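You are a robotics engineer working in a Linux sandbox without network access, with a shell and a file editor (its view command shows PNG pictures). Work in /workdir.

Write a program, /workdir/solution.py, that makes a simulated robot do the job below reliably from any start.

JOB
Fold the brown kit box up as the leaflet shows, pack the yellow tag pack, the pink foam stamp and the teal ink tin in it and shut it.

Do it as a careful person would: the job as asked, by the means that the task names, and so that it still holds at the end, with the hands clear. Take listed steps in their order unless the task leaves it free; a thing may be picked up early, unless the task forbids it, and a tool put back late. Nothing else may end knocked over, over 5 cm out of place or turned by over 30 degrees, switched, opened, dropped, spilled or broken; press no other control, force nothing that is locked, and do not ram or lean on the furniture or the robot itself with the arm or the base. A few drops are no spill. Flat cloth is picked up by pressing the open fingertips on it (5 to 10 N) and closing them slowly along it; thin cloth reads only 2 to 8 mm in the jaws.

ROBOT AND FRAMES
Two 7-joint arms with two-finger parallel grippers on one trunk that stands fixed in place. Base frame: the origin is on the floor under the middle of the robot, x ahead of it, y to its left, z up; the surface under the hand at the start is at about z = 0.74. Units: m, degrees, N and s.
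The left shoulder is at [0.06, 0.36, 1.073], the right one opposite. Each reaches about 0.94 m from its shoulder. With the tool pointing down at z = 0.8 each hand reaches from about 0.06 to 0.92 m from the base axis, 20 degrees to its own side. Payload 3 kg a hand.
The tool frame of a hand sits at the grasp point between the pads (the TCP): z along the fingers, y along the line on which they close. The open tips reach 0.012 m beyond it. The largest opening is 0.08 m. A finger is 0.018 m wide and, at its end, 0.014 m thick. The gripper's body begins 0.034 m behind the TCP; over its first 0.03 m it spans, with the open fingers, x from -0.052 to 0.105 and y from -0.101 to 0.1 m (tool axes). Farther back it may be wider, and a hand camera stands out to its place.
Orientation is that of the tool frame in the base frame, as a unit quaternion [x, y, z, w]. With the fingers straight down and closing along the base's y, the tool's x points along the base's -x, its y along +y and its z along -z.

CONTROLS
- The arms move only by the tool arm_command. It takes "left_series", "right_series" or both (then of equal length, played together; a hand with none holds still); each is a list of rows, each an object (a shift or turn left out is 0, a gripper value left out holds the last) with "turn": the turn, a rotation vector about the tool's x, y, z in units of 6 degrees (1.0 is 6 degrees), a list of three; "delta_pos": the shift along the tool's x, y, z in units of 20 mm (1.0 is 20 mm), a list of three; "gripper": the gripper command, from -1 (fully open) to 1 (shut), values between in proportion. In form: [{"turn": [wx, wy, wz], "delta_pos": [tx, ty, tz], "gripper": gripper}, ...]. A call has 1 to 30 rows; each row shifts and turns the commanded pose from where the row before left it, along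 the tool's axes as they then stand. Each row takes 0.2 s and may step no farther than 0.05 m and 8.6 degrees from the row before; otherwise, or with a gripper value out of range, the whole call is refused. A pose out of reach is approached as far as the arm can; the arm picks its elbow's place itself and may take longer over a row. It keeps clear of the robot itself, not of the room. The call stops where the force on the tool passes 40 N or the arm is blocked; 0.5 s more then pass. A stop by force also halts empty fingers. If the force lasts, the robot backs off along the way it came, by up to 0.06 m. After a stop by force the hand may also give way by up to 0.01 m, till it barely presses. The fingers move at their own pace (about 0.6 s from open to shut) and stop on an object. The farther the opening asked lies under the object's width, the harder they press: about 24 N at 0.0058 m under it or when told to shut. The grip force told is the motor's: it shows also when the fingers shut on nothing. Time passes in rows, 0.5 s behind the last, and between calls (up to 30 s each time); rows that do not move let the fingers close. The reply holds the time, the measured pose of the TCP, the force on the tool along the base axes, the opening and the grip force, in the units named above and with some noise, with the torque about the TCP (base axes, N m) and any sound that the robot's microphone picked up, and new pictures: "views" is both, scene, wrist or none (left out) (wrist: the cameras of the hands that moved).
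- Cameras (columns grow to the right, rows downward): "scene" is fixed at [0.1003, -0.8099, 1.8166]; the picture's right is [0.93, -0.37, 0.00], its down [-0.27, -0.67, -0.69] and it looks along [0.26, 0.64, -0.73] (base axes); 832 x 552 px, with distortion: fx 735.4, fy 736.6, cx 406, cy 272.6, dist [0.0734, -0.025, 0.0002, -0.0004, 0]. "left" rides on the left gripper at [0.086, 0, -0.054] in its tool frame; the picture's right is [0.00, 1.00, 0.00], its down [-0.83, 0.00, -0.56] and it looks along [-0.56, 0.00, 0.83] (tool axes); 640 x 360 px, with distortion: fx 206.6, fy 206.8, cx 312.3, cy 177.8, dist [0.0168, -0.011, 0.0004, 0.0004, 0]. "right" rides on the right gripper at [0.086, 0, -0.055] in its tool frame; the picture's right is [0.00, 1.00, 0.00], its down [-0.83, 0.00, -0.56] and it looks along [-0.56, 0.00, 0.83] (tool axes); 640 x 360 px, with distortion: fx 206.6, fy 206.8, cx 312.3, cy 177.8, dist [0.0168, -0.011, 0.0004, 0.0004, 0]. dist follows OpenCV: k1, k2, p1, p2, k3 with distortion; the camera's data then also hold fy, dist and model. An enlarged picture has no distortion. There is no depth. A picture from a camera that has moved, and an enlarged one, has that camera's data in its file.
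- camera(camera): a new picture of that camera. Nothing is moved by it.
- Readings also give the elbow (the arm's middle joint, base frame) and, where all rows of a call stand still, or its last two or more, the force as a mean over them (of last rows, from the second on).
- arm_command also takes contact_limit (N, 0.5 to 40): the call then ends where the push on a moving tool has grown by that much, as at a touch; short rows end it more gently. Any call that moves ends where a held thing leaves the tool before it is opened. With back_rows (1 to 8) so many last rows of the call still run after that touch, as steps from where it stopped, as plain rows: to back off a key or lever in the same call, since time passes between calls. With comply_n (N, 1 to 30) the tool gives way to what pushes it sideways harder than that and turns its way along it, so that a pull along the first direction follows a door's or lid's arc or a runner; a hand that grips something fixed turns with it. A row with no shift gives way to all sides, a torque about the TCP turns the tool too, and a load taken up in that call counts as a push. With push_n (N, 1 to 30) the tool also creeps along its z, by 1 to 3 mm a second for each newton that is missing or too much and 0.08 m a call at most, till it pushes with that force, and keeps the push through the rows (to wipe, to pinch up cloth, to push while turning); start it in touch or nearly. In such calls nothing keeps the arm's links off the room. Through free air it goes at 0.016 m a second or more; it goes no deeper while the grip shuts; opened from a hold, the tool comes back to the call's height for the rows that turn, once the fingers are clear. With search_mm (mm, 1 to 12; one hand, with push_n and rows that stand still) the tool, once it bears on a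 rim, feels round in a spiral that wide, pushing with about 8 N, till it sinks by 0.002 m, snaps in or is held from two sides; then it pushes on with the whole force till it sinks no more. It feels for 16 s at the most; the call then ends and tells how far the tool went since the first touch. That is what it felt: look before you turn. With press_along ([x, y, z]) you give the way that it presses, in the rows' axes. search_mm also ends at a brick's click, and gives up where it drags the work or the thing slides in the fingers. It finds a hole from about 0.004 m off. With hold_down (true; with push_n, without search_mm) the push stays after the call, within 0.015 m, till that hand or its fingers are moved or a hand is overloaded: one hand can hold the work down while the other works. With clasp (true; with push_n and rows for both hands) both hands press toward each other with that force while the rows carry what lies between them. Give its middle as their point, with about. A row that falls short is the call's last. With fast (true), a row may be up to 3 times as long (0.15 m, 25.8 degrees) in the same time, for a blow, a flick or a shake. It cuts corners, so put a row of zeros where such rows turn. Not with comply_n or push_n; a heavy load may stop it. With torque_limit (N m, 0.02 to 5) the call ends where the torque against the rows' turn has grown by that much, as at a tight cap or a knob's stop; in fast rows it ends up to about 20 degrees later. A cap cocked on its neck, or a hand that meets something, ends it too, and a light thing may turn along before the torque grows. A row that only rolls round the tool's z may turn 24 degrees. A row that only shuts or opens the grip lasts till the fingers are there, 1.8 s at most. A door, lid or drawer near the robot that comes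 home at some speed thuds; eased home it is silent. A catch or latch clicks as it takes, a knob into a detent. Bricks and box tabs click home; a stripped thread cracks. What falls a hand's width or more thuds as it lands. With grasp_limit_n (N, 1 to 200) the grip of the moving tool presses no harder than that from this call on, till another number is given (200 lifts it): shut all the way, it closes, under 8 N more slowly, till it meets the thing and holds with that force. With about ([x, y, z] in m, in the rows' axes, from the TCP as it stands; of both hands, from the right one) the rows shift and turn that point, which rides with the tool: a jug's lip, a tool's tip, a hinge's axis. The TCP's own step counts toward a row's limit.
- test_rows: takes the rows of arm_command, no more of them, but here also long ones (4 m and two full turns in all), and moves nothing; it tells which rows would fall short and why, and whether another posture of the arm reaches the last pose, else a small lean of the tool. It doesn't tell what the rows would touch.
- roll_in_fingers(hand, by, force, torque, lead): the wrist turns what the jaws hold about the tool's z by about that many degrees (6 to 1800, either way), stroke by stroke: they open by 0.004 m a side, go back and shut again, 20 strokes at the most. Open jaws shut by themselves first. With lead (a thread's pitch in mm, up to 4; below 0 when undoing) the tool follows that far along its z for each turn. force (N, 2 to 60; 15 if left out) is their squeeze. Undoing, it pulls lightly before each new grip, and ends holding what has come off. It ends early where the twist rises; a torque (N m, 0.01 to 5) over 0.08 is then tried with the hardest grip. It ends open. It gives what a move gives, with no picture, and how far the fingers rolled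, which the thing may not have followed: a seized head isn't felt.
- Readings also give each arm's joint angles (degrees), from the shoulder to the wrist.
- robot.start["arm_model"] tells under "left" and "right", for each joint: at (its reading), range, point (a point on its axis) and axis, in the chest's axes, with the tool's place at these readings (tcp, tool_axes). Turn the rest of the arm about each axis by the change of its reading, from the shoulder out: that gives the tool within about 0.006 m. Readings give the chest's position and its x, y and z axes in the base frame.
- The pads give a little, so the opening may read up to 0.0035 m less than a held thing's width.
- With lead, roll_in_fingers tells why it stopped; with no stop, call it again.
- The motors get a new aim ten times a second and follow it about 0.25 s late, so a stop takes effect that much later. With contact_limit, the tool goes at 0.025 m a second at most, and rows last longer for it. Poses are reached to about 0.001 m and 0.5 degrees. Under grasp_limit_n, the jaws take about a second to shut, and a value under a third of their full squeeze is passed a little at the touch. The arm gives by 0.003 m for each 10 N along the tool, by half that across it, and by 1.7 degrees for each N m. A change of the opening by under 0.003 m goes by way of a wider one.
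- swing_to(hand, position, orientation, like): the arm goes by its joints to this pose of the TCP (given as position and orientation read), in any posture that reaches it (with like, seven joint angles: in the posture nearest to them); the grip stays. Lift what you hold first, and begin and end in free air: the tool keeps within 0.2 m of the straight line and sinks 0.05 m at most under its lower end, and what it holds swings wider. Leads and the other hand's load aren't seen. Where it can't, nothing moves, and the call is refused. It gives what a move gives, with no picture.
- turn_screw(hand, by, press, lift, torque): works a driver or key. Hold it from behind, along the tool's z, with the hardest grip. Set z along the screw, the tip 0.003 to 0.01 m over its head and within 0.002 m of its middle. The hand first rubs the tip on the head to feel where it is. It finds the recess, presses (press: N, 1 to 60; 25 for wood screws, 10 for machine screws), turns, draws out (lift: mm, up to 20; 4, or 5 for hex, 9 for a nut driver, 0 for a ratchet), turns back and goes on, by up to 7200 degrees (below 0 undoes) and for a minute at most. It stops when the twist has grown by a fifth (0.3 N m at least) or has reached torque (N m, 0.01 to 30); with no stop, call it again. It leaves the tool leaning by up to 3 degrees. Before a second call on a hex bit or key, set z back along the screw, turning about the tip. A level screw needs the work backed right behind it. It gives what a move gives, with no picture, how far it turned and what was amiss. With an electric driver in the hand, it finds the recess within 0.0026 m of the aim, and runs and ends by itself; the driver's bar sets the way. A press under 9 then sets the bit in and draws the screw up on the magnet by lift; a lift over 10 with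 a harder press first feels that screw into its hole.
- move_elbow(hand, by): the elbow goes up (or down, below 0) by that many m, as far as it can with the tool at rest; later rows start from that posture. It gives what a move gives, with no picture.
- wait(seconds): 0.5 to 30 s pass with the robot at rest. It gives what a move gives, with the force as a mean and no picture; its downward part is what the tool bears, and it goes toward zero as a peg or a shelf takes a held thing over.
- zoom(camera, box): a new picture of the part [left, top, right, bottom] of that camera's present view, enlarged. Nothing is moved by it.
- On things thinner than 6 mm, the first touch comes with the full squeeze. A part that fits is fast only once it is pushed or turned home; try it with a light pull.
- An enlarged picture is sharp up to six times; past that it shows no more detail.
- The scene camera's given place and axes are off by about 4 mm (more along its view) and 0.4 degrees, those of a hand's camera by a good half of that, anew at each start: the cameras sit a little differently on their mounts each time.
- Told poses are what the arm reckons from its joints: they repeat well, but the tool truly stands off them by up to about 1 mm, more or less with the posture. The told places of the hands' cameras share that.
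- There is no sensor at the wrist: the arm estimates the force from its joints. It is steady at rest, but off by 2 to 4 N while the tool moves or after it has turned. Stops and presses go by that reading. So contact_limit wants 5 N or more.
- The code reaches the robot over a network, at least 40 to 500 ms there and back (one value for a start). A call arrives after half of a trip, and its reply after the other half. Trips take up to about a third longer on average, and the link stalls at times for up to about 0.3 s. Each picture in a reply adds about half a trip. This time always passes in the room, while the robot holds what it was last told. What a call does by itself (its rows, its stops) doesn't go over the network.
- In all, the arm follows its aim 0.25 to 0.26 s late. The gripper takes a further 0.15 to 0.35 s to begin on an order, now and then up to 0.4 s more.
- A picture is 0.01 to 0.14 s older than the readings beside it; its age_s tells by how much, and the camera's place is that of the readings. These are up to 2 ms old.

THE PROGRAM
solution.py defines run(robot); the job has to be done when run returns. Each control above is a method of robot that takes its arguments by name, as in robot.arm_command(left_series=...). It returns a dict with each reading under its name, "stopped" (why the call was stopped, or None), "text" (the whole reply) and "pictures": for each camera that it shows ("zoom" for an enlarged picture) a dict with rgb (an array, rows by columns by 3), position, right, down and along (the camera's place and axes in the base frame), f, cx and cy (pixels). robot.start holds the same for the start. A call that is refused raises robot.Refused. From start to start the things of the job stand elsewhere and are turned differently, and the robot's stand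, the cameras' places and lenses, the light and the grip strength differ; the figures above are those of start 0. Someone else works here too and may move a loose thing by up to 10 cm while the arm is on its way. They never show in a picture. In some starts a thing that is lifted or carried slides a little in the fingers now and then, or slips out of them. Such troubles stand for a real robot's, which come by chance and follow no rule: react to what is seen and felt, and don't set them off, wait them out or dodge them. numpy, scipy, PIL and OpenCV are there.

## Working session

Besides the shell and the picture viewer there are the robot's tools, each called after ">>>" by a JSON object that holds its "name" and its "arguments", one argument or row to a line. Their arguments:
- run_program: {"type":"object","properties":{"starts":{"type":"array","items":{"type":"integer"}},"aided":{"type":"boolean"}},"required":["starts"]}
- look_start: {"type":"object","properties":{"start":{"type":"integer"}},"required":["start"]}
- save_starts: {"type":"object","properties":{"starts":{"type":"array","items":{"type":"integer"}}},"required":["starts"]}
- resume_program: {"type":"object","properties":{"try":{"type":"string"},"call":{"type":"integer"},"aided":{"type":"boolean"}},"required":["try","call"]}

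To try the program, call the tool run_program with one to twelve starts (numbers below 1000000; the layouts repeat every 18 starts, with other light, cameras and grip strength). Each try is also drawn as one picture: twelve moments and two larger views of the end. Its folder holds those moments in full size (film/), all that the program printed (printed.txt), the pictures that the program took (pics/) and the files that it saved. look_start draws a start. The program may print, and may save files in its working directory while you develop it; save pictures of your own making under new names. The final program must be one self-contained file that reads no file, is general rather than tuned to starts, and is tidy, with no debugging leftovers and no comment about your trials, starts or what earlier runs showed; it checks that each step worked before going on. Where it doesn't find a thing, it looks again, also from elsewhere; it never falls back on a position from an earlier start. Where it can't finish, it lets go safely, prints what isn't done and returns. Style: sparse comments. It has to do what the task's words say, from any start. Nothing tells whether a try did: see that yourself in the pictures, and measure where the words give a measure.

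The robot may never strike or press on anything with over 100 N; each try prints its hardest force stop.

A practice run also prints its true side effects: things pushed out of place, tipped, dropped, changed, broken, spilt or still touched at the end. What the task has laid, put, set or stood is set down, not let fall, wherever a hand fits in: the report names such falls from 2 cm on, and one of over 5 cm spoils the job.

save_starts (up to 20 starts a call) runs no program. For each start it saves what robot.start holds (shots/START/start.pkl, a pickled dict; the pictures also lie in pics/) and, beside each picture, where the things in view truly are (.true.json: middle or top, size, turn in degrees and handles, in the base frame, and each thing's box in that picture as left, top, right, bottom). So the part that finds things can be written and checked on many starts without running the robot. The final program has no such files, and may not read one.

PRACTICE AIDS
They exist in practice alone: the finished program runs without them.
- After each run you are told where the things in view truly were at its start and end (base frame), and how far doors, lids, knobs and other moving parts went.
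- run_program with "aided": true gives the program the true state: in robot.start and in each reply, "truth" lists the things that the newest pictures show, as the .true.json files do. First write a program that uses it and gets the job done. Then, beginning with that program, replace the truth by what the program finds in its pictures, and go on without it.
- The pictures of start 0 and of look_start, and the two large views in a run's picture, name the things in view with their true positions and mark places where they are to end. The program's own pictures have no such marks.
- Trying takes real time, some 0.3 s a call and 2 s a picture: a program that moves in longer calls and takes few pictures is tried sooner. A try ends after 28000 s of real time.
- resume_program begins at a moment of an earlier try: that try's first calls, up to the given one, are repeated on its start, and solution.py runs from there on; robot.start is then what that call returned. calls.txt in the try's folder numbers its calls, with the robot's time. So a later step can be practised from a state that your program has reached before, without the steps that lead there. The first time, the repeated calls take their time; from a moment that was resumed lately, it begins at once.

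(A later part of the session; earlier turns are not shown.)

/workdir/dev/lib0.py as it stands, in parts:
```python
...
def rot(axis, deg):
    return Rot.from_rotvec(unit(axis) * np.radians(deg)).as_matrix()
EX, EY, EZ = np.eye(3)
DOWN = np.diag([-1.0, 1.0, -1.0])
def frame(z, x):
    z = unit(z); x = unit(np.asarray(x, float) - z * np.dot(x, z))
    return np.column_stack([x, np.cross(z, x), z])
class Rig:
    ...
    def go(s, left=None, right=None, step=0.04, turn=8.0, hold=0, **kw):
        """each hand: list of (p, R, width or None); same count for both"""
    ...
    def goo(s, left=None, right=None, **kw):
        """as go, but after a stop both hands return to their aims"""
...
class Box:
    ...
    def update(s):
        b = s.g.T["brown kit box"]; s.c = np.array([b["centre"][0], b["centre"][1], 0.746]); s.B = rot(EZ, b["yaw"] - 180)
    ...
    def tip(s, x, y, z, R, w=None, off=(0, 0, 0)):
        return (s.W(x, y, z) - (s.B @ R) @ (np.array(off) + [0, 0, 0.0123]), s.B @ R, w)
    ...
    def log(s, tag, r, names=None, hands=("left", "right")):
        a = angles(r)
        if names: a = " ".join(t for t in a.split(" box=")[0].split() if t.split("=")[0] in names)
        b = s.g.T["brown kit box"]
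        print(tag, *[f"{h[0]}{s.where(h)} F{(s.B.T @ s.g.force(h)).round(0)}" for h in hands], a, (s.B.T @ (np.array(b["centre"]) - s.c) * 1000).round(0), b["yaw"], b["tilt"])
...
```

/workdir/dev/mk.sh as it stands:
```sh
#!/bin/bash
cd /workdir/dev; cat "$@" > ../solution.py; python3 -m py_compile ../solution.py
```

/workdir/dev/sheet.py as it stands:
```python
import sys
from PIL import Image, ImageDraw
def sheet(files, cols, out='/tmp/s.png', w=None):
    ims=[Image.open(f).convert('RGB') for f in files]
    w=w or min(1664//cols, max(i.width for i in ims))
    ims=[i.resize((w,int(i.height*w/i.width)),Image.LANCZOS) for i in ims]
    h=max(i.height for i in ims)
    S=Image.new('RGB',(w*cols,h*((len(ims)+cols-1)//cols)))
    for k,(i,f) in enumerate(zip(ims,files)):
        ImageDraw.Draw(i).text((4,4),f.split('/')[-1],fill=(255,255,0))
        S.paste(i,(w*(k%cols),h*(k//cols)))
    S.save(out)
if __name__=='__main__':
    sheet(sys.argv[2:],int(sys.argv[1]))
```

View /tmp/s.png

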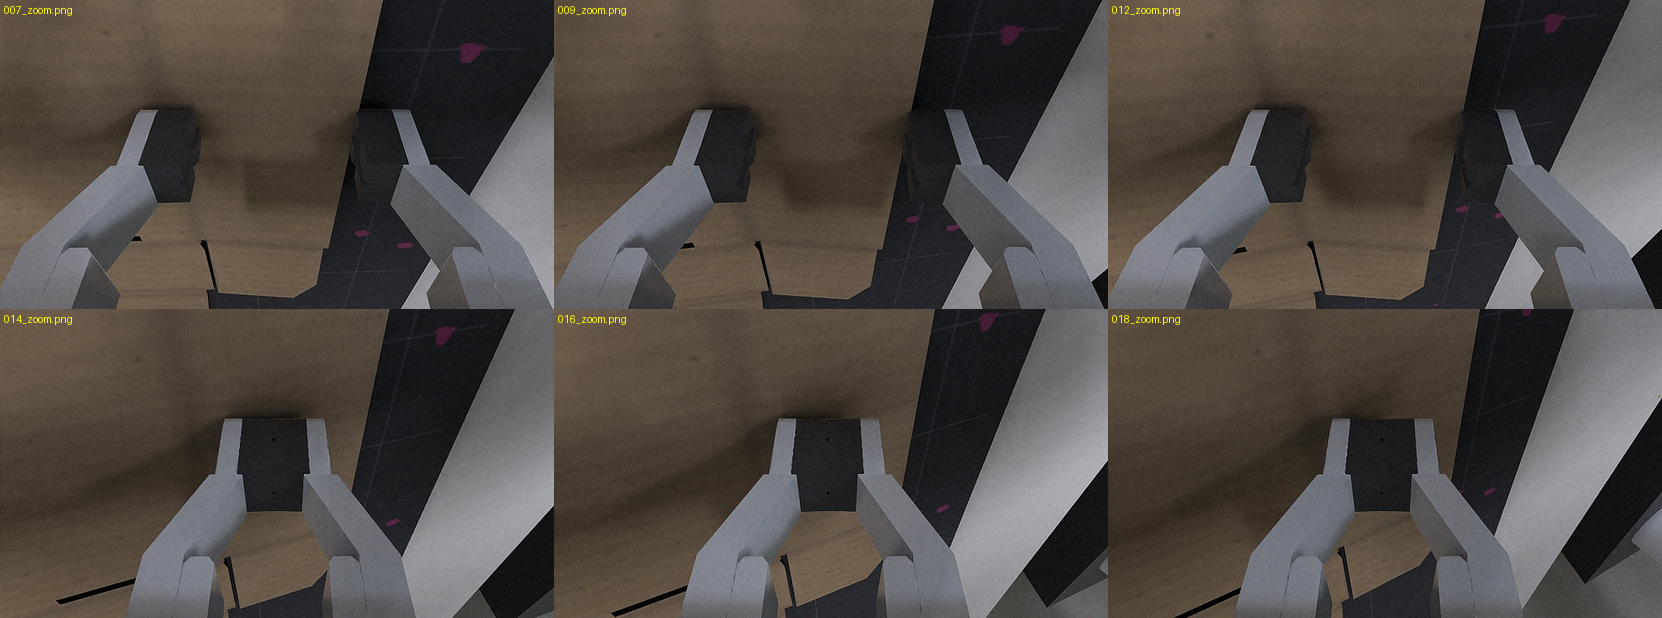

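```bash
cd /workdir; python3 dev/sheet.py 2 runs/002_start1/pics/00[1-4]_zoom.png; cat shots/3/pics/*scene*.true.json | head -c 6000; ls shots/3 shots/3/pics
```

```text
{"time_s": 0.0, "things": [{"name": "brown kit box", "centre": [0.609, -0.034, 0.747], "size": [0.183, 0.163, 0.003], "yaw": -177.0, "tilt": 0, "foot_top_z": [0.746, 0.749], "box": [369, 267, 516, 364]}, {"name": "yellow tag pack", "centre": [0.66, 0.283, 0.755], "size": [0.048, 0.085, 0.018], "yaw": 99.0, "tilt": 0, "foot_top_z": [0.746, 0.764], "box": [364, 191, 411, 221]}, {"name": "brown kit box inside", "top": [0.609, -0.035, 0.749], "size": [0.156, 0.126], "yaw": -177.0}, {"name": "pink foam stamp", "centre": [0.553, 0.217, 0.756], "size": [0.045, 0.045, 0.02], "yaw": -99.0, "tilt": 0, "foot_top_z": [0.746, 0.766], "box": [338, 224, 366, 249]}, {"name": "teal ink tin", "centre": [0.542, 0.294, 0.756], "size": [0.048, 0.048, 0.021], "yaw": -83.0, "tilt": 0, "foot_top_z": [0.746, 0.767], "box": [319, 207, 344, 228]}, {"name": "brown kit box right side", "centre": [0.491, -0.039, 0.747], "moves": "turns", "axis": [-0.05, 1.0, 0.0], "pivot": [0.518, -0.038, 0.747], "now": 0.0, "shut_open": [90.0, 0.0], "box": [342, 301, 417, 375]}, {"name": "brown kit box right front ear", "centre": [0.486, 0.068, 0.747], "handles": [[0.489, 0.091, 0.747]], "moves": "turns", "axis": [1.0, 0.05, 0.0], "pivot": [0.487, 0.039, 0.747], "now": -0.0, "shut_open": [90.0, 0.0], "box": [333, 281, 369, 310]}, {"name": "brown kit box right back ear", "centre": [0.496, -0.147, 0.747], "handles": [[0.502, -0.169, 0.747]], "moves": "turns", "axis": [-1.0, -0.05, 0.0], "pivot": [0.494, -0.118, 0.747], "now": 0.0, "shut_open": [90.0, 0.0], "box": [387, 362, 436, 400]}, {"name": "brown kit box inner wall", "centre": [0.601, 0.134, 0.747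], "handles": [[0.6, 0.152, 0.747]], "moves": "turns", "axis": [1.0, 0.05, 0.0], "pivot": [0.602, 0.108, 0.747], "now": -0.0, "shut_open": [90.0, 0.0], "box": [346, 236, 441, 279]}, {"name": "brown kit box wall top", "centre": [0.602, 0.104, 0.747], "moves": "turns", "axis": [1.0, 0.05, 0.0], "pivot": [0.603, 0.101, 0.747], "now": -0.0, "shut_open": [90.0, 0.0], "box": [355, 250, 443, 281]}, {"name": "brown kit box front wall", "centre": [0.604, 0.074, 0.747], "moves": "turns", "axis": [1.0, 0.05, 0.0], "pivot": [0.605, 0.048, 0.747], "now": -0.0, "shut_open": [90.0, 0.0], "box": [355, 251, 461, 300]}, {"name": "brown kit box back wall", "centre": [0.614, -0.142, 0.747], "moves": "turns", "axis": [-1.0, -0.05, 0.0], "pivot": [0.613, -0.115, 0.747], "now": -0.0, "shut_open": [90.0, 0.0], "box": [418, 322, 537, 388]}, {"name": "brown kit box right lid wing", "centre": [0.512, -0.253, 0.747], "handles": [[0.496, -0.266, 0.747]], "moves": "turns", "axis": [-0.05, 1.0, 0.0], "pivot": [0.532, -0.249, 0.747], "now": 0.0, "shut_open": [90.0, 0.0], "box": [432, 388, 499, 469]}, {"name": "brown kit box left front ear", "centre": [0.722, 0.079, 0.747], "handles": [[0.71, 0.102, 0.747]], "moves": "turns", "axis": [1.0, 0.05, 0.0], "pivot": [0.724, 0.05, 0.747], "now": -0.0, "shut_open": [90.0, 0.0], "box": [445, 244, 485, 267]}, {"name": "brown kit box lid", "centre": [0.619, -0.245, 0.747], "moves": "turns", "axis": [-1.0, -0.05, 0.0], "pivot": [0.615, -0.168, 0.747], "now": 0.0, "shut_open": [90.0, 0.0], "box": [439, 343, 607, 470]}, {"name": "black work board", "centre": [0.7, -0.051, 0.743], "size": [0.92, 0.54, 0.006], "yaw": -87.0, "tilt": 0, "foot_top_z": [0.74, 0.746], "box": [250, 149, 838, 559]}]}shots/3:
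pics
start.pkl

shots/3/pics:
000_left.json
000_left.png
000_left.true.json
000_right.json
000_right.png
000_right.true.json
000_scene.json
000_scene.png
000_scene.true.json
```

View /tmp/s.png

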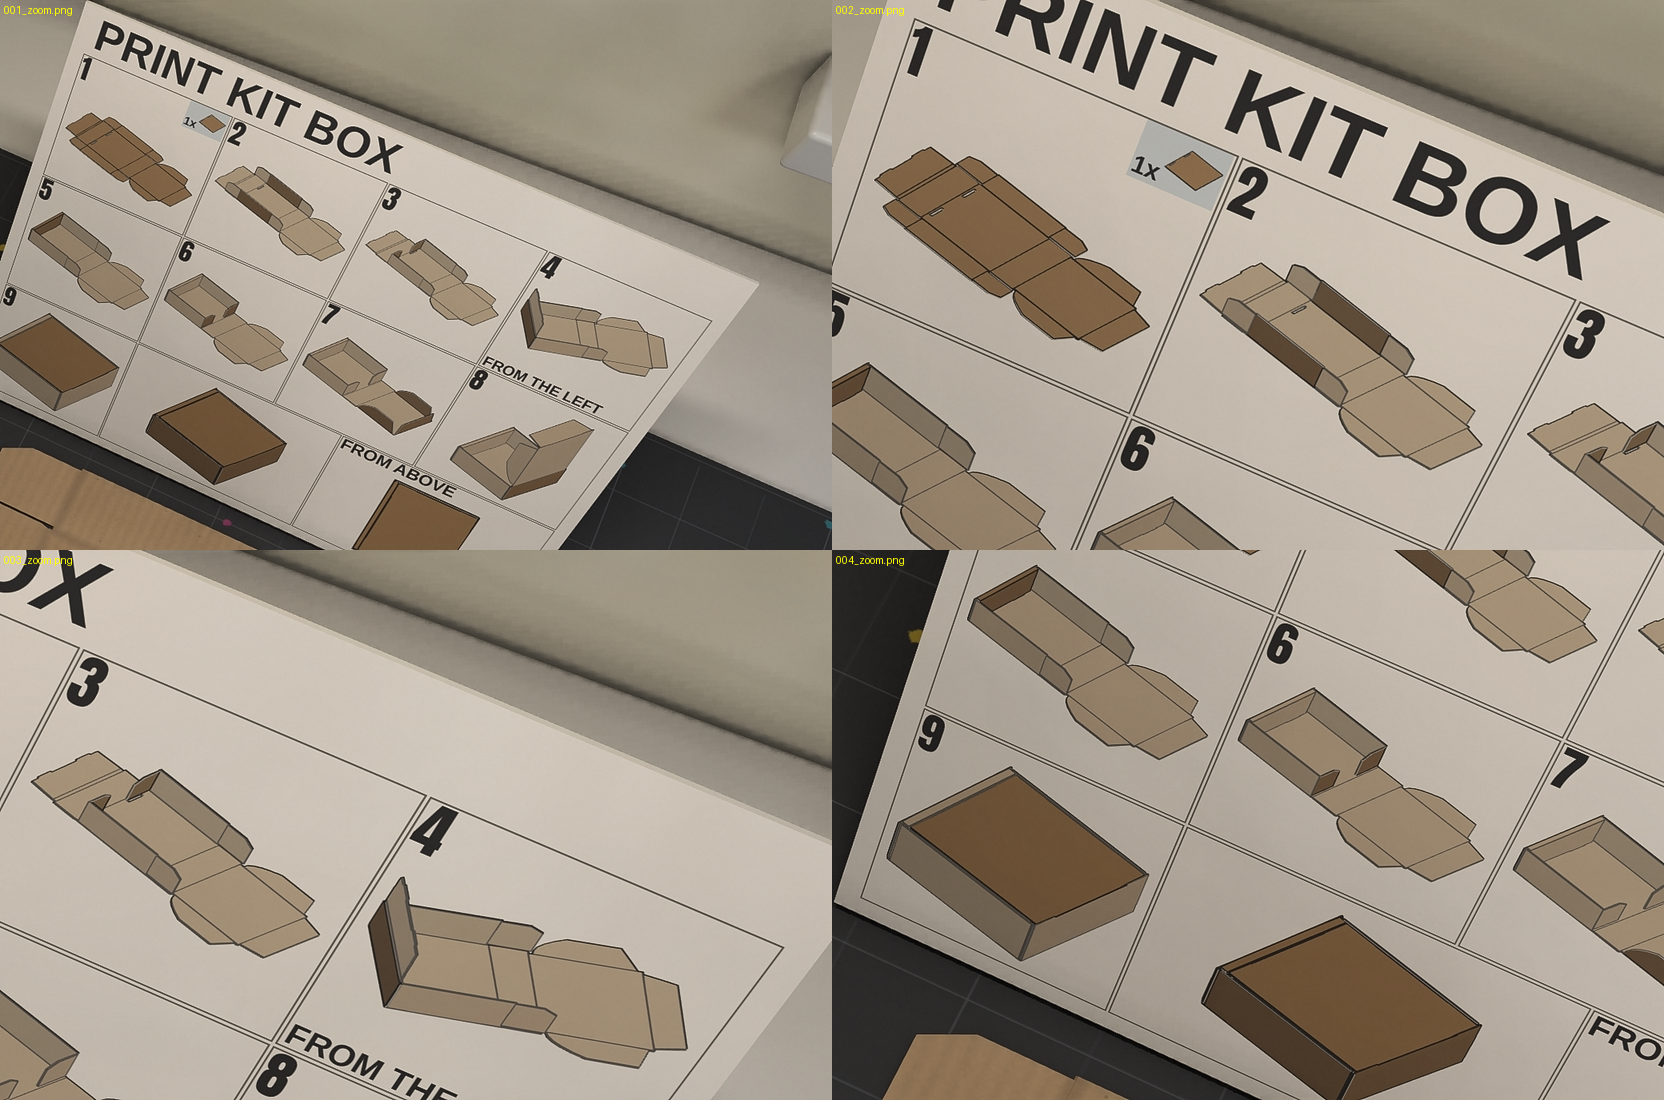

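```bash
cd /workdir; cat > dev/e10.py <<'EOF'
def run(robot):
    g = Rig(robot); b = Box(g); tip = b.tip
    D = DOWN
    S = 0.13
    g.go(left=tip(0.105, 0.168, 0.1, D, 0.0), right=tip(0.086, -0.311, 0.1, D, 0.0))
    g.go(left=tip(0.105, 0.168, 0.008, D), right=tip(0.086, -0.311, 0.008, D))
    r = g.goo(left=tip(0.105, 0.168, 0.0008, D), right=tip(0.086, -0.311, 0.0008, D), step=0.002, hold=1); b.log("down", r, ["Rs"])
    r = g.goo(left=tip(0.0975 - S, 0.168, 0.0008, D), right=tip(0.0785 - S, -0.311, 0.0008, D), step=0.008); b.log("pushed", r, ["Rs"])
    r = g.go(left=tip(0.11 - S, 0.168, 0.1, D), right=tip(0.09 - S, -0.311, 0.1, D), views="both"); b.log("up", r, ["Rs"])
    b.update()
    A = rot(EX, -20) @ frame(-EZ, EY)
    g.go(left=tip(0.045, 0.03, 0.1, A, 0.0), right=tip(-0.18, -0.03, 0.1, D))
    g.go(left=tip(0.045, 0.03, 0.009, A, off=(0.0085, 0, 0)))
    r = g.goo(left=tip(0.045, 0.03, -0.005, A, off=(0.0085, 0, 0)), step=0.002, hold=2); b.log("hold", r, ["Rs"])
    XH = -0.0914
    def fold(th, lean, rr=0.053, w=None, below=0.008):
        t = np.radians(th)
        E = np.array([XH - rr * np.cos(t) - 0.0015 * np.sin(t), 0.0015 + rr * np.sin(t) - 0.0015 * np.cos(t)])
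        return tip(E[0], -0.03, E[1], rot(EY, -lean) @ D, w, off=(-0.0085, 0, -below))
    p = fold(0, 30)
    g.go(right=(p[0] + [-0.02, 0, 0.02], p[1])); r = g.go(right=(p[0] + [-0.02, 0, 0.003], p[1]), step=0.003, views="both"); b.log("pre", r, ["Rs"])
    r = g.goo(right=fold(0, 30, below=0.004), step=0.003); b.log("in", r, ["Rs"])
    for th in (5, 10, 15, 20, 25, 30, 35):
        r = g.goo(right=fold(th, 30, rr=0.05, below=0.005), step=0.002, hold=3); b.log(f"th {th}", r, ["Rs", "Rfe"], ["right"])
    r = g.goo(right=[fold(t, 30, rr=0.05, below=0.005) for t in (25, 15, 5, 0)], step=0.002, hold=3, views="both"); b.log("back", r, ["Rs"], ["right"])
    b.log("wait", robot.wait(seconds=10), ["Rs"], ["right"])
    last = 0
    for top in (60, 90, 120):
        for th in range(last + 10, top + 1, 10):
            r = g.goo(right=fold(th, 30, rr=0.05 - 0.008 * min(1, th / 50), below=0.005 * max(0, 1 - th / 50)), step=0.003, hold=3); b.log(f"th {th}", r, ["Rs", "Rfe"], ["right"])
        last = top - 50
        r = g.goo(right=[fold(th, 30, rr=0.05 - 0.008 * min(1, th / 50), below=0.005 * max(0, 1 - th / 50)) for th in range(top - 10, last - 1, -10)], step=0.003, hold=3, views="scene"); b.log("back", r, ["Rs"], ["right"])
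        b.log("wait", robot.wait(seconds=10), ["Rs"], ["right"])
    b.log("wait", robot.wait(seconds=30), ["Rs"], ["right"])
EOF
dev/mk.sh lib0.py e10.py; python3 -c "
import sys; sys.path.insert(0,'/workdir')
from solution import *
print(rot(EY,-30)@DOWN, rot(EX,-20)@frame(-EZ,EY))"
```

```text
[[-0.866  0.     0.5  ]
 [ 0.     1.     0.   ]
 [-0.5    0.    -0.866]] [[ 0.      1.      0.    ]
 [ 0.9397  0.     -0.342 ]
 [-0.342   0.     -0.9397]]
```

```bash
cd /workdir; sed -i 's/S = 0.13/S = 0.145/; s/tip(0.045, 0.03/tip(-0.005, 0.02/g' dev/e10.py; dev/mk.sh lib0.py e10.py
```

```text
(no output)
```

>>> {"name": "run_program", "arguments": {
  "starts": [3],
  "aided": true
}}

```text
start 3: the program ran to its end; ended at 172 s after 53 calls; force stops 6, the hardest at 44 N; side effects: kit box is still touched; picture: runs/018_start3/film.png
truly, at the start (base frame, m): brown kit box middle [0.609, -0.034, 0.747], turned -177.0 degrees; yellow tag pack middle [0.66, 0.283, 0.755], turned 99.0 degrees; brown kit box inside top [0.609, -0.035, 0.749], turned -177.0 degrees; pink foam stamp middle [0.553, 0.217, 0.756], turned -99.0 degrees; teal ink tin middle [0.542, 0.294, 0.756], turned -83.0 degrees; brown kit box right side middle [0.491, -0.039, 0.747], turned to 0.0 degrees (shut 90.0, open 0.0); brown kit box right front ear middle [0.486, 0.068, 0.747], turned to -0.0 degrees (shut 90.0, open 0.0); brown kit box right back ear middle [0.496, -0.147, 0.747], turned to 0.0 degrees (shut 90.0, open 0.0); brown kit box inner wall middle [0.601, 0.134, 0.747], turned to -0.0 degrees (shut 90.0, open 0.0); brown kit box wall top middle [0.602, 0.104, 0.747], turned to -0.0 degrees (shut 90.0, open 0.0); brown kit box front wall middle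 [0.604, 0.074, 0.747], turned to -0.0 degrees (shut 90.0, open 0.0); brown kit box back wall middle [0.614, -0.142, 0.747], turned to -0.0 degrees (shut 90.0, open 0.0); brown kit box right lid wing middle [0.512, -0.253, 0.747], turned to 0.0 degrees (shut 90.0, open 0.0); brown kit box left front ear middle [0.722, 0.079, 0.747], turned to -0.0 degrees (shut 90.0, open 0.0); brown kit box lid middle [0.619, -0.245, 0.747], turned to 0.0 degrees (shut 90.0, open 0.0); black work board middle [0.7, -0.051, 0.743], turned -87.0 degrees
truly, at the end (base frame, m): brown kit box middle [0.491, -0.05, 0.747], turned -170.0 degrees; yellow tag pack middle [0.66, 0.283, 0.755], turned 99.0 degrees; brown kit box inside top [0.491, -0.052, 0.749], turned -170.0 degrees; pink foam stamp middle [0.553, 0.217, 0.756], turned -99.0 degrees; teal ink tin middle [0.542, 0.294, 0.756], turned -83.0 degrees; brown kit box right side middle [0.374, -0.071, 0.747], turned to -1.4 degrees (shut 90.0, open 0.0); brown kit box front wall middle [0.471, 0.056, 0.747], turned to 0.0 degrees (shut 90.0, open 0.0); brown kit box right back ear middle [0.393, -0.177, 0.747], turned to 0.0 degrees (shut 90.0, open 0.0); brown kit box wall top middle [0.466, 0.086, 0.747], turned to -0.0 degrees (shut 90.0, open 0.0); brown kit box back wall middle [0.51, -0.157, 0.747], turned to 0.0 degrees (shut 90.0, open 0.0); brown kit box left side middle [0.607, -0.029, 0.747], turned to 0.0 degrees (shut 90.0, open 0.0); brown kit box right front ear middle [0.355, 0.035, 0.747], turned to -0.0 degrees (shut 90.0, open 0.0); brown kit box inner wall middle [0.461, 0.115, 0.747], turned to 0.0 degrees (shut 90.0, open 0.0); brown kit box left front ear middle [0.588, 0.076, 0.747], turned to -0.0 degrees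 (shut 90.0, open 0.0); brown kit box left back ear middle [0.626, -0.135, 0.748], turned to 0.0 degrees (shut 90.0, open 0.0); brown kit box right lid wing middle [0.423, -0.281, 0.748], turned to 0.0 degrees (shut 90.0, open 0.0)
truly, parts that move: brown kit box right side turns from 90 (shut) to 0 (open) degrees: 0 at the start, -2.2 to 0 on the way, -1.4 at the end; brown kit box right front ear turns from 90 (shut) to 0 (open) degrees: -0 at the start, -0 to -0 on the way, -0 at the end; brown kit box right back ear turns from 90 (shut) to 0 (open) degrees: 0 at the start, 0 to 0 on the way, 0 at the end; brown kit box inner wall turns from 90 (shut) to 0 (open) degrees: -0 at the start, -0 to 0.1 on the way, 0 at the end; brown kit box wall top turns from 90 (shut) to 0 (open) degrees: -0 at the start, -0 to -0 on the way, -0 at the end; brown kit box front wall turns from 90 (shut) to 0 (open) degrees: -0 at the start, -0 to -0 on the way, 0 at the end; brown kit box back wall turns from 90 (shut) to 0 (open) degrees: -0 at the start, -0 to -0 on the way, 0 at the end; brown kit box right lid wing turns from 90 (shut) to 0 (open) degrees: 0 at the start, 0 to 0 on the way, 0 at the end
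 -170.0 0
th 35 r[-138.4  -30.1   20.4] F[-0.  0.  2.] Rs=-1 Rfe=0 [ 2. -0.  1.] -170.0 0
back r[-145.8  -29.5   -1.5] F[-0.  3. 24.] Rs=-2 [ 3. -1.  2.] -170.0 0
wait r[-145.8  -29.5   -1.5] F[-0.  3. 24.] Rs=-2 [ 3. -1.  2.] -170.0 0
th 10 r[-144.7  -29.4    0.3] F[-0. -1.  2.] Rs=-2 Rfe=0 [ 3. -1.  1.] -170.0 0
th 20 r[-141.8  -29.7    8.3] F[ 1. -1.  2.] Rs=-2 Rfe=0 [ 3. -1.  1.] -170.0 0
th 30 r[-138.   -29.3   16.2] F[ 1. -0.  1.] Rs=-2 Rfe=0 [ 3. -1.  1.] -170.0 0
th 40 r[-133.5  -29.6   22.7] F[-0.  1.  2.] Rs=-2 Rfe=0 [ 3. -1.  1.] -170.0 0
th 50 r[-127.7  -30.    27.8] F[-0.  0.  2.] Rs=-2 Rfe=0 [ 3. -1.  1.] -170.0 0
th 60 r[-121.4  -29.9   32.2] F[-1.  2.  2.] Rs=-2 Rfe=0 [ 3. -1.  1.] -170.0 0
back r[-144.7  -30.4   -0.1] F[2. 0. 2.] Rs=-2 [ 3. -1.  1.] -170.0 0
wait r[-144.7  -30.4   -0.1] F[2. 0. 2.] Rs=-2 [ 3. -1.  1.] -170.0 0
th 20 r[-141.7  -30.1    8.4] F[0. 1. 1.] Rs=-2 Rfe=-0 [ 3. -1.  1.] -170.0 0
th 30 r[-137.6  -29.4   16.2] F[-0. -1.  2.] Rs=-2 Rfe=-0 [ 3. -1.  1.] -170.0 0
th 40 r[-132.6  -29.9   22.8] F[-0. -1.  2.] Rs=-2 Rfe=-0 [ 3. -1.  1.] -170.0 0
th 50 r[-127.7  -30.    27.9] F[1. 1. 2.] Rs=-2 Rfe=-0 [ 3. -1.  1.] -170.0 0
th 60 r[-121.4  -29.7   32.2] F[0. 0. 1.] Rs=-2 Rfe=-0 [ 3. -1.  1.] -170.0 0
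th 70 r[-114.8  -30.1   35.2] F[-1.  0.  2.] Rs=-2 Rfe=-0 [ 3. -1.  1.] -170.0 0
th 80 r[-108.4  -29.6   37.3] F[-2. -1.  2.] Rs=-2 Rfe=-0 [ 3. -1.  1.] -170.0 0
th 90 r[-100.9  -29.6   38.2] F[-0.  1.  2.] Rs=-2 Rfe=-0 [ 4. -1.  1.] -170.0 0
back r[-132.5  -29.9   22.6] F[0. 0. 2.] Rs=-2 [ 4. -1.  1.] -170.0 0
wait r[-132.5  -29.9   22.6] F[0. 0. 2.] Rs=-2 [ 4. -1.  1.] -170.0 0
th 50 r[-127.1  -29.7   27.9] F[-1.  1.  2.] Rs=-2 Rfe=-0 [ 4. -1.  1.] -170.0 0
th 60 r[-121.6  -29.9   32.5] F[1. 0. 2.] Rs=-2 Rfe=-0 [ 4. -1.  1.] -170.0 0
th 70 r[-115.   -29.7   35. ] F[0. 2. 2.] Rs=-2 Rfe=-0 [ 4. -1.  1.] -170.0 0
th 80 r[-108.   -29.9   37.8] F[1. 1. 1.] Rs=-2 Rfe=-0 [ 4. -1.  1.] -170.0 0
th 90 r[-101.1  -29.7   38. ] F[-1.  0.  3.] Rs=-2 Rfe=-0 [ 4. -1.  1.] -170.0 0
th 100 r[-94.  -29.3  38. ] F[-2.  0.  2.] Rs=-2 Rfe=-0 [ 4. -1.  1.] -170.0 0
th 110 r[-89.1 -28.3  38. ] F[-10.   1.   6.] Rs=-2 Rfe=-0 [ 5. -1.  1.] -170.0 0
th 120 r[-89.1 -28.3  38. ] F[-10.   1.   6.] Rs=-2 Rfe=-0 [ 5. -1.  1.] -170.0 0
SHORT right 7 1
back r[-121.2  -29.8   38.2] F[0. 1. 1.] Rs=-2 [ 5. -1.  1.] -170.0 0
wait r[-121.2  -29.8   38.2] F[0. 1. 1.] Rs=-2 [ 5. -1.  1.] -170.0 0
wait r[-121.2  -29.8   38.2] F[0. 1. 1.] Rs=-1 [ 5. -1.  1.] -170.0 0
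```

```bash
cd /workdir; head -30 runs/018_start3/printed.txt; ls runs/018_start3/pics
```

```text
down l[104.9 168.2   1.2] F[ 0. -1. -0.] r[  86.3 -310.9    2.6] F[-1. -0.  5.]  [0. 0. 2.] -177.0 0
pushed l[-47.  167.9   1.2] F[ 0. -1.  1.] r[ -65.4 -311.2    2.7] F[4. 0. 6.]  [-124.  -10.    1.] -170.0 0
up l[-34.8 167.9 101. ] F[ 0. -1.  2.] r[ -55.2 -311.3  100.3] F[ 1. -2.  1.]  [-124.  -10.    2.] -170.0 0
hold l[-4.6 11.9  5.8] F[-5.  3. 18.] r[-180.4  -30.4  100.2] F[0. 0. 1.] Rs=0 [0. 0. 1.] -170.0 0
pre l[-4.4 11.7  5.8] F[-4.  2. 17.] r[-167.2  -27.    -1.6] F[-3.  2. 24.] Rs=0 [0. 0. 1.] -170.0 0
STOPPED stopped in row 5 (right hand): the force on the tool passed its limit at 44 N (the reading
STOPPED stopped in row 3 (right hand): the force on the tool passed its limit at 40 N (the reading
STOPPED stopped in row 3 (right hand): the force on the tool passed its limit at 40 N (the reading
in l[-3.5 11.7  6.2] F[-1. -1. -0.] r[-163.7  -27.7   -1.7] F[-0.  0.  3.] Rs=0 [0. 0. 1.] -170.0 0
STOPPED stopped in row 5 (right hand): the force on the tool passed its limit at 40 N (the reading
STOPPED stopped in row 4 (right hand): the force on the tool passed its limit at 40 N (the reading
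STOPPED stopped in row 4 (right hand): the force on the tool passed its limit at 40 N (the reading
th 5 r[-154.8  -28.8   -1.5] F[-0.  0.  3.] Rs=0 Rfe=0 [0. 0. 1.] -170.0 0
th 10 r[-146.3  -29.8    0. ] F[-1. -0.  2.] Rs=-1 Rfe=0 [ 2. -0.  1.] -170.0 0
th 15 r[-144.9  -30.2    4.4] F[-1.  0.  2.] Rs=-1 Rfe=0 [ 2. -0.  1.] -170.0 0
th 20 r[-143.7  -29.9    8.5] F[-0.  0.  2.] Rs=-1 Rfe=0 [ 2. -0.  1.] -170.0 0
th 25 r[-142.3  -29.7   12.7] F[-0.  1.  3.] Rs=-1 Rfe=0 [ 2. -0.  1.] -170.0 0
th 30 r[-140.7  -29.7   15.8] F[-0.  2.  2.] Rs=-1 Rfe=0 [ 2. -0.  1.] -170.0 0
th 35 r[-138.4  -30.1   20.4] F[-0.  0.  2.] Rs=-1 Rfe=0 [ 2. -0.  1.] -170.0 0
back r[-145.8  -29.5   -1.5] F[-0.  3. 24.] Rs=-2 [ 3. -1.  2.] -170.0 0
wait r[-145.8  -29.5   -1.5] F[-0.  3. 24.] Rs=-2 [ 3. -1.  2.] -170.0 0
th 10 r[-144.7  -29.4    0.3] F[-0. -1.  2.] Rs=-2 Rfe=0 [ 3. -1.  1.] -170.0 0
th 20 r[-141.8  -29.7    8.3] F[ 1. -1.  2.] Rs=-2 Rfe=0 [ 3. -1.  1.] -170.0 0
th 30 r[-138.   -29.3   16.2] F[ 1. -0.  1.] Rs=-2 Rfe=0 [ 3. -1.  1.] -170.0 0
th 40 r[-133.5  -29.6   22.7] F[-0.  1.  2.] Rs=-2 Rfe=0 [ 3. -1.  1.] -170.0 0
th 50 r[-127.7  -30.    27.8] F[-0.  0.  2.] Rs=-2 Rfe=0 [ 3. -1.  1.] -170.0 0
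th 60 r[-121.4  -29.9   32.2] F[-1.  2.  2.] Rs=-2 Rfe=0 [ 3. -1.  1.] -170.0 0
back r[-144.7  -30.4   -0.1] F[2. 0. 2.] Rs=-2 [ 3. -1.  1.] -170.0 0
wait r[-144.7  -30.4   -0.1] F[2. 0. 2.] Rs=-2 [ 3. -1.  1.] -170.0 0
th 20 r[-141.7  -30.1    8.4] F[0. 1. 1.] Rs=-2 Rfe=-0 [ 3. -1.  1.] -170.0 0
000_left.json
000_left.png
000_right.json
000_right.png
000_scene.json
000_scene.png
006_left.json
006_left.png
006_right.json
006_right.png
006_scene.json
006_scene.png
012_right.json
012_right.png
012_scene.json
012_scene.png
028_right.json
028_right.png
028_scene.json
028_scene.png
039_scene.json
039_scene.png
052_scene.json
052_scene.png
065_scene.json
065_scene.png
```

View /workdir/runs/018_start3/film.png

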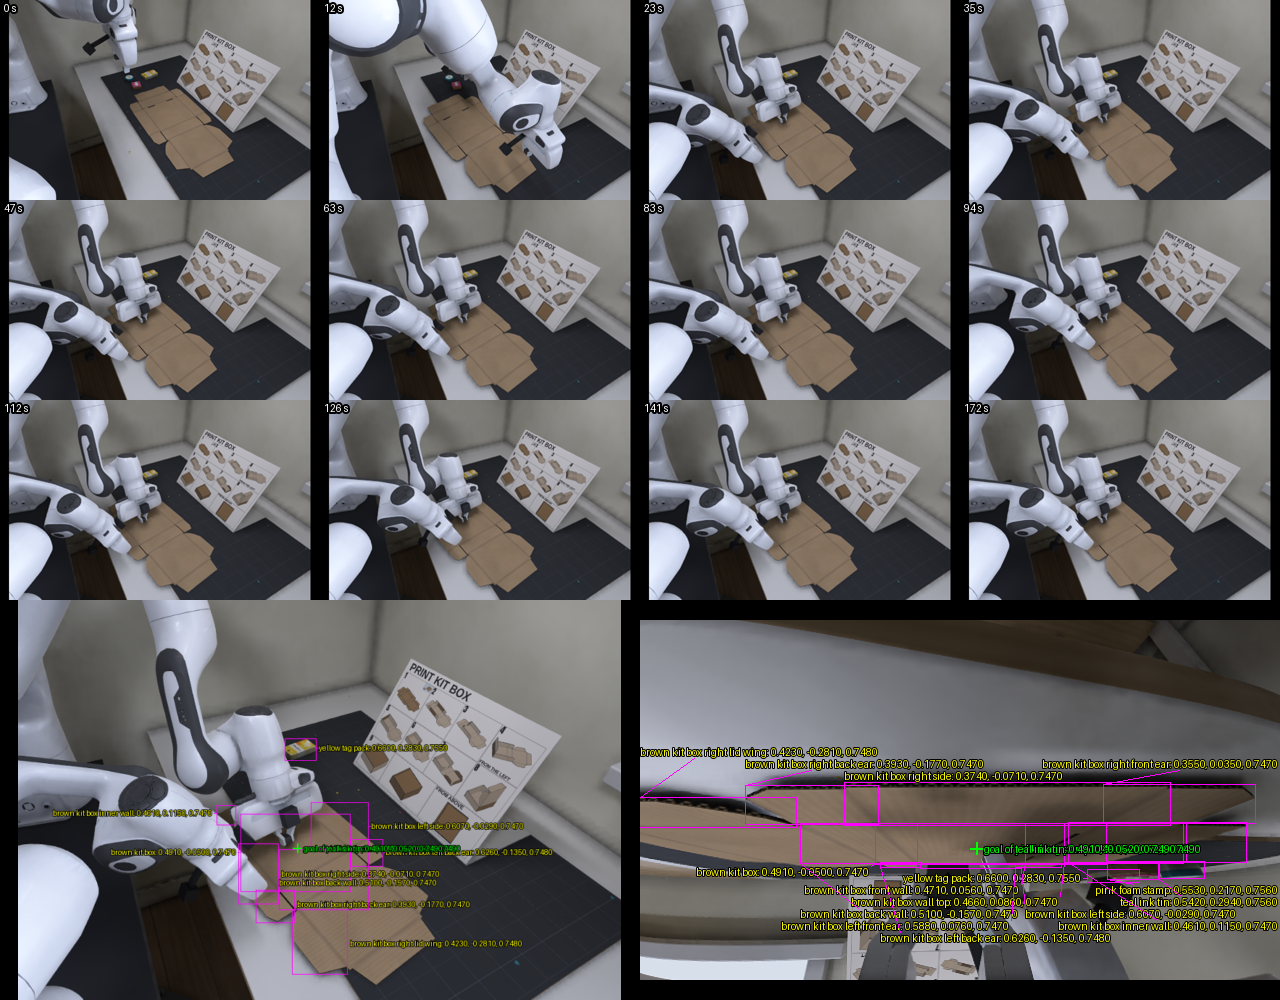

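```bash
cd /workdir; cat > dev/e11.py <<'EOF'
def run(robot):
    g = Rig(robot); b = Box(g); tip = b.tip
    D = DOWN
    N = frame(-EZ, EY)
    A = rot(EX, -15) @ rot(EZ, -75) @ N
    W = 0.03; YB = -0.005; H = W / 2 + 0.0137
    g.go(left=[tip(0.0, 0.25, 0.2, N, 0.0), tip(0.005, 0.02, 0.1, A, 0.0)], right=[tip(-0.17, -0.05, 0.2, rot(EY, -10) @ D, W), tip(-0.16, YB, 0.05, rot(EY, -10) @ D, W)])
    b.log("above", g.r, ["Rs"])
    low = (0, 0.0137 * np.sign(-A[2, 1]), 0)
    g.go(left=tip(0.005, 0.01, 0.009, A, off=low))
    r = g.goo(left=tip(0.005, 0.01, -0.005, A, off=low), step=0.002, hold=2); b.log("hold", r, ["Rs"])
    XH = -0.0914; L = 0.0535
    def walk(k, x, z, roll, yaw, lean=0):
        R = rot(EY, -lean) @ rot(EZ, yaw) @ rot(EX, roll) @ D
        return tip(x, YB + k * H, z, R, off=(-0.0085, k * H, 0))
    XE = XH - L; d = 0.005
    g.go(right=walk(1, XE - 0.006, 0.008, -2, -4)); b.log("pre", g.r, ["Rs"], ["right"])
    r = g.goo(right=walk(1, XE - 0.006, -0.0005, -2, -4), step=0.002, hold=1); b.log("down", r, ["Rs"], ["right"])
    r = g.goo(right=walk(1, XE + d, -0.0003, -2, -4), step=0.002, hold=2); b.log("push", r, ["Rs"])
    r = g.goo(right=[walk(1, XE + d, 0.0, 0, -4), walk(1, XE + d + 0.0006, 0.0085, 8, -4)], step=0.002, turn=2, hold=2); b.log("roll", r, ["Rs"], ["right"])
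    robot.zoom(camera="right", box=[150, 180, 470, 360])
    r = g.goo(right=[walk(1, XE + d + 0.0006, 0.0085, 8, 0), walk(-1, XE + d + 0.0006, 0.0005, 8, 4)], step=0.002, turn=2, hold=2); b.log("swap", r, ["Rs"], ["right"])
    def fold(th, lean, roll=0, yaw=0, d=0.0, below=0.008):
        t = np.radians(th); R = rot(EY, -lean) @ rot(EZ, yaw) @ rot(EX, roll) @ D
        rr, bl = (L - d, below) if th + lean <= 90 else (L - below, 0)
        E = np.array([XH - rr * np.cos(t) - 0.0015 * np.sin(t), 0.0015 + rr * np.sin(t) - 0.0015 * np.cos(t)])
        return tip(E[0], YB - H, E[1], R, off=(-0.0085, -H, -bl))
    for th, lean, roll, yaw, dd in ((13, 10, 6, 4, 0.005), (17, 22, 3, 3, 0.004), (22, 28, 0, 2, 0.003), (28, 30, 0, 0, 0.002), (35, 30, 0, 0, 0.001)):
        r = g.goo(right=fold(th, lean, roll, yaw, dd), step=0.003, turn=3, hold=3); b.log(f"th {th}", r, ["Rs", "Rfe"], ["right"])
        if th == 22: robot.zoom(camera="right", box=[150, 180, 470, 360])
    last = 40
    for top in (60, 90, 120):
        for th in range(last + 10, top + 1, 10):
            r = g.goo(right=fold(th, 30), step=0.003, hold=3); b.log(f"th {th}", r, ["Rs", "Rfe"], ["right"])
        last = top - 40
        for th in range(top - 10, last - 1, -10):
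            r = g.goo(right=fold(th, 30), step=0.003, hold=3); b.log(f"back {th}", r, ["Rs"], ["right"])
        b.log("wait", robot.wait(seconds=10), ["Rs"], [])
    r = g.goo(right=fold(40, 30), step=0.003, hold=3, views="scene"); b.log("back", r, ["Rs"])
    for s in (10, 30): b.log("wait", robot.wait(seconds=s), ["Rs"], [])
EOF
dev/mk.sh lib0.py e11.py; python3 -c "
import sys; sys.path.insert(0,'/workdir')
from solution import *
print(rot(EX, -15) @ rot(EZ, -75) @ frame(-EZ,EY)); R=rot(EZ,-4)@rot(EX,8)@DOWN; print(R@[-0.0085,0.03,0], R@[-0.0085,-0.03,0])"
```

```text
[[ 0.9659  0.2588  0.    ]
 [ 0.25   -0.933  -0.2588]
 [-0.067   0.25   -0.9659]]
[0.0106 0.029  0.0042] [ 0.0064 -0.0302 -0.0042]
```

>>> {"name": "run_program", "arguments": {
  "starts": [3],
  "aided": true
}}

```text
start 3: the program crashed; ended at 10 s after 4 calls; force stops 0; side effects: kit box is still touched; picture: runs/019_start3/film.png
truly, at the start (base frame, m): brown kit box middle [0.609, -0.034, 0.747], turned -177.0 degrees; yellow tag pack middle [0.66, 0.283, 0.755], turned 99.0 degrees; brown kit box inside top [0.609, -0.035, 0.749], turned -177.0 degrees; pink foam stamp middle [0.553, 0.217, 0.756], turned -99.0 degrees; teal ink tin middle [0.542, 0.294, 0.756], turned -83.0 degrees; brown kit box right side middle [0.491, -0.039, 0.747], turned to 0.0 degrees (shut 90.0, open 0.0); brown kit box right front ear middle [0.486, 0.068, 0.747], turned to -0.0 degrees (shut 90.0, open 0.0); brown kit box right back ear middle [0.496, -0.147, 0.747], turned to 0.0 degrees (shut 90.0, open 0.0); brown kit box inner wall middle [0.601, 0.134, 0.747], turned to -0.0 degrees (shut 90.0, open 0.0); brown kit box wall top middle [0.602, 0.104, 0.747], turned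 to -0.0 degrees (shut 90.0, open 0.0); brown kit box front wall middle [0.604, 0.074, 0.747], turned to -0.0 degrees (shut 90.0, open 0.0); brown kit box back wall middle [0.614, -0.142, 0.747], turned to -0.0 degrees (shut 90.0, open 0.0); brown kit box right lid wing middle [0.512, -0.253, 0.747], turned to 0.0 degrees (shut 90.0, open 0.0); brown kit box left front ear middle [0.722, 0.079, 0.747], turned to -0.0 degrees (shut 90.0, open 0.0); brown kit box lid middle [0.619, -0.245, 0.747], turned to 0.0 degrees (shut 90.0, open 0.0); black work board middle [0.7, -0.051, 0.743], turned -87.0 degrees
truly, at the end (base frame, m): brown kit box middle [0.609, -0.034, 0.747], turned -177.0 degrees; yellow tag pack middle [0.66, 0.283, 0.755], turned 99.0 degrees; brown kit box inside top [0.609, -0.036, 0.749], turned -177.0 degrees; pink foam stamp middle [0.553, 0.217, 0.756], turned -99.0 degrees; teal ink tin middle [0.542, 0.294, 0.756], turned -83.0 degrees; brown kit box right side middle [0.491, -0.039, 0.747], turned to 0.0 degrees (shut 90.0, open 0.0); black work board middle [0.7, -0.051, 0.743], turned -87.0 degrees; brown kit box front wall middle [0.604, 0.074, 0.747], turned to 0.0 degrees (shut 90.0, open 0.0); brown kit box back wall middle [0.614, -0.142, 0.747], turned to 0.0 degrees (shut 90.0, open 0.0); brown kit box left side middle [0.727, -0.028, 0.747], turned to 0.0 degrees (shut 90.0, open 0.0); brown kit box right back ear middle [0.496, -0.147, 0.747], turned to 0.0 degrees (shut 90.0, open 0.0); brown kit box right front ear middle [0.486, 0.068, 0.747], turned to 0.0 degrees (shut 90.0, open 0.0); brown kit box wall top middle [0.603, 0.104, 0.747], turned to -0.0 degrees (shut 90.0, open 0.0); brown kit box left front ear middle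 [0.722, 0.079, 0.747], turned to 0.0 degrees (shut 90.0, open 0.0); brown kit box left back ear middle [0.732, -0.136, 0.747], turned to 0.0 degrees (shut 90.0, open 0.0); brown kit box inner wall middle [0.601, 0.134, 0.747], turned to -0.0 degrees (shut 90.0, open 0.0)
truly, parts that move: brown kit box right side turns from 90 (shut) to 0 (open) degrees: 0 at the start, 0 to 0 on the way, 0 at the end; brown kit box right front ear turns from 90 (shut) to 0 (open) degrees: -0 at the start, -0 to -0 on the way, 0 at the end; brown kit box right back ear turns from 90 (shut) to 0 (open) degrees: 0 at the start, 0 to 0 on the way, 0 at the end; brown kit box inner wall turns from 90 (shut) to 0 (open) degrees: -0 at the start, -0 to -0 on the way, -0 at the end; brown kit box wall top turns from 90 (shut) to 0 (open) degrees: -0 at the start, -0 to -0 on the way, -0 at the end; brown kit box front wall turns from 90 (shut) to 0 (open) degrees: -0 at the start, -0 to -0 on the way, 0 at the end; brown kit box back wall turns from 90 (shut) to 0 (open) degrees: -0 at the start, -0 to -0 on the way, 0 at the end; brown kit box right lid wing turns from 90 (shut) to 0 (open) degrees: 0 at the start, 0 to 0 on the way, 0 at the end
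above l[  4.6  19.6 100.3] F[-1. -2. -1.] r[-159.8   -4.7   50.8] F[0. 1. 1.] Rs=0 [0. 0. 1.] -177.0 0
hold l[ 8.3 -2.9  4.8] F[-6.  2. 12.] r[-159.8   -4.9   51. ] F[ 2. -0.  2.] Rs=0 [0. 0. 1.] -177.0 0
TEXT ['right hand out of reach, approached as far as the arm can: row 1 (row 1: the arm would meet the other arm; short by 0.019 m and 5.0 degrees)']
Traceback (most recent call last):
  File "solution.py", line 133, in run
    g.go(right=walk(1, XE - 0.006, 0.008, -2, -4)); b.log("pre", g.r, ["Rs"], ["right"])
    ~~~~^^^^^^^^^^^^^^^^^^^^^^^^^^^^^^^^^^^^^^^^^^
  File "solution.py", line 58, in go
    if "short" in r["text"] and not r["stopped"]: raise RuntimeError("short")
                                                  ^^^^^^^^^^^^^^^^^^^^^^^^^^^
RuntimeError: short
```

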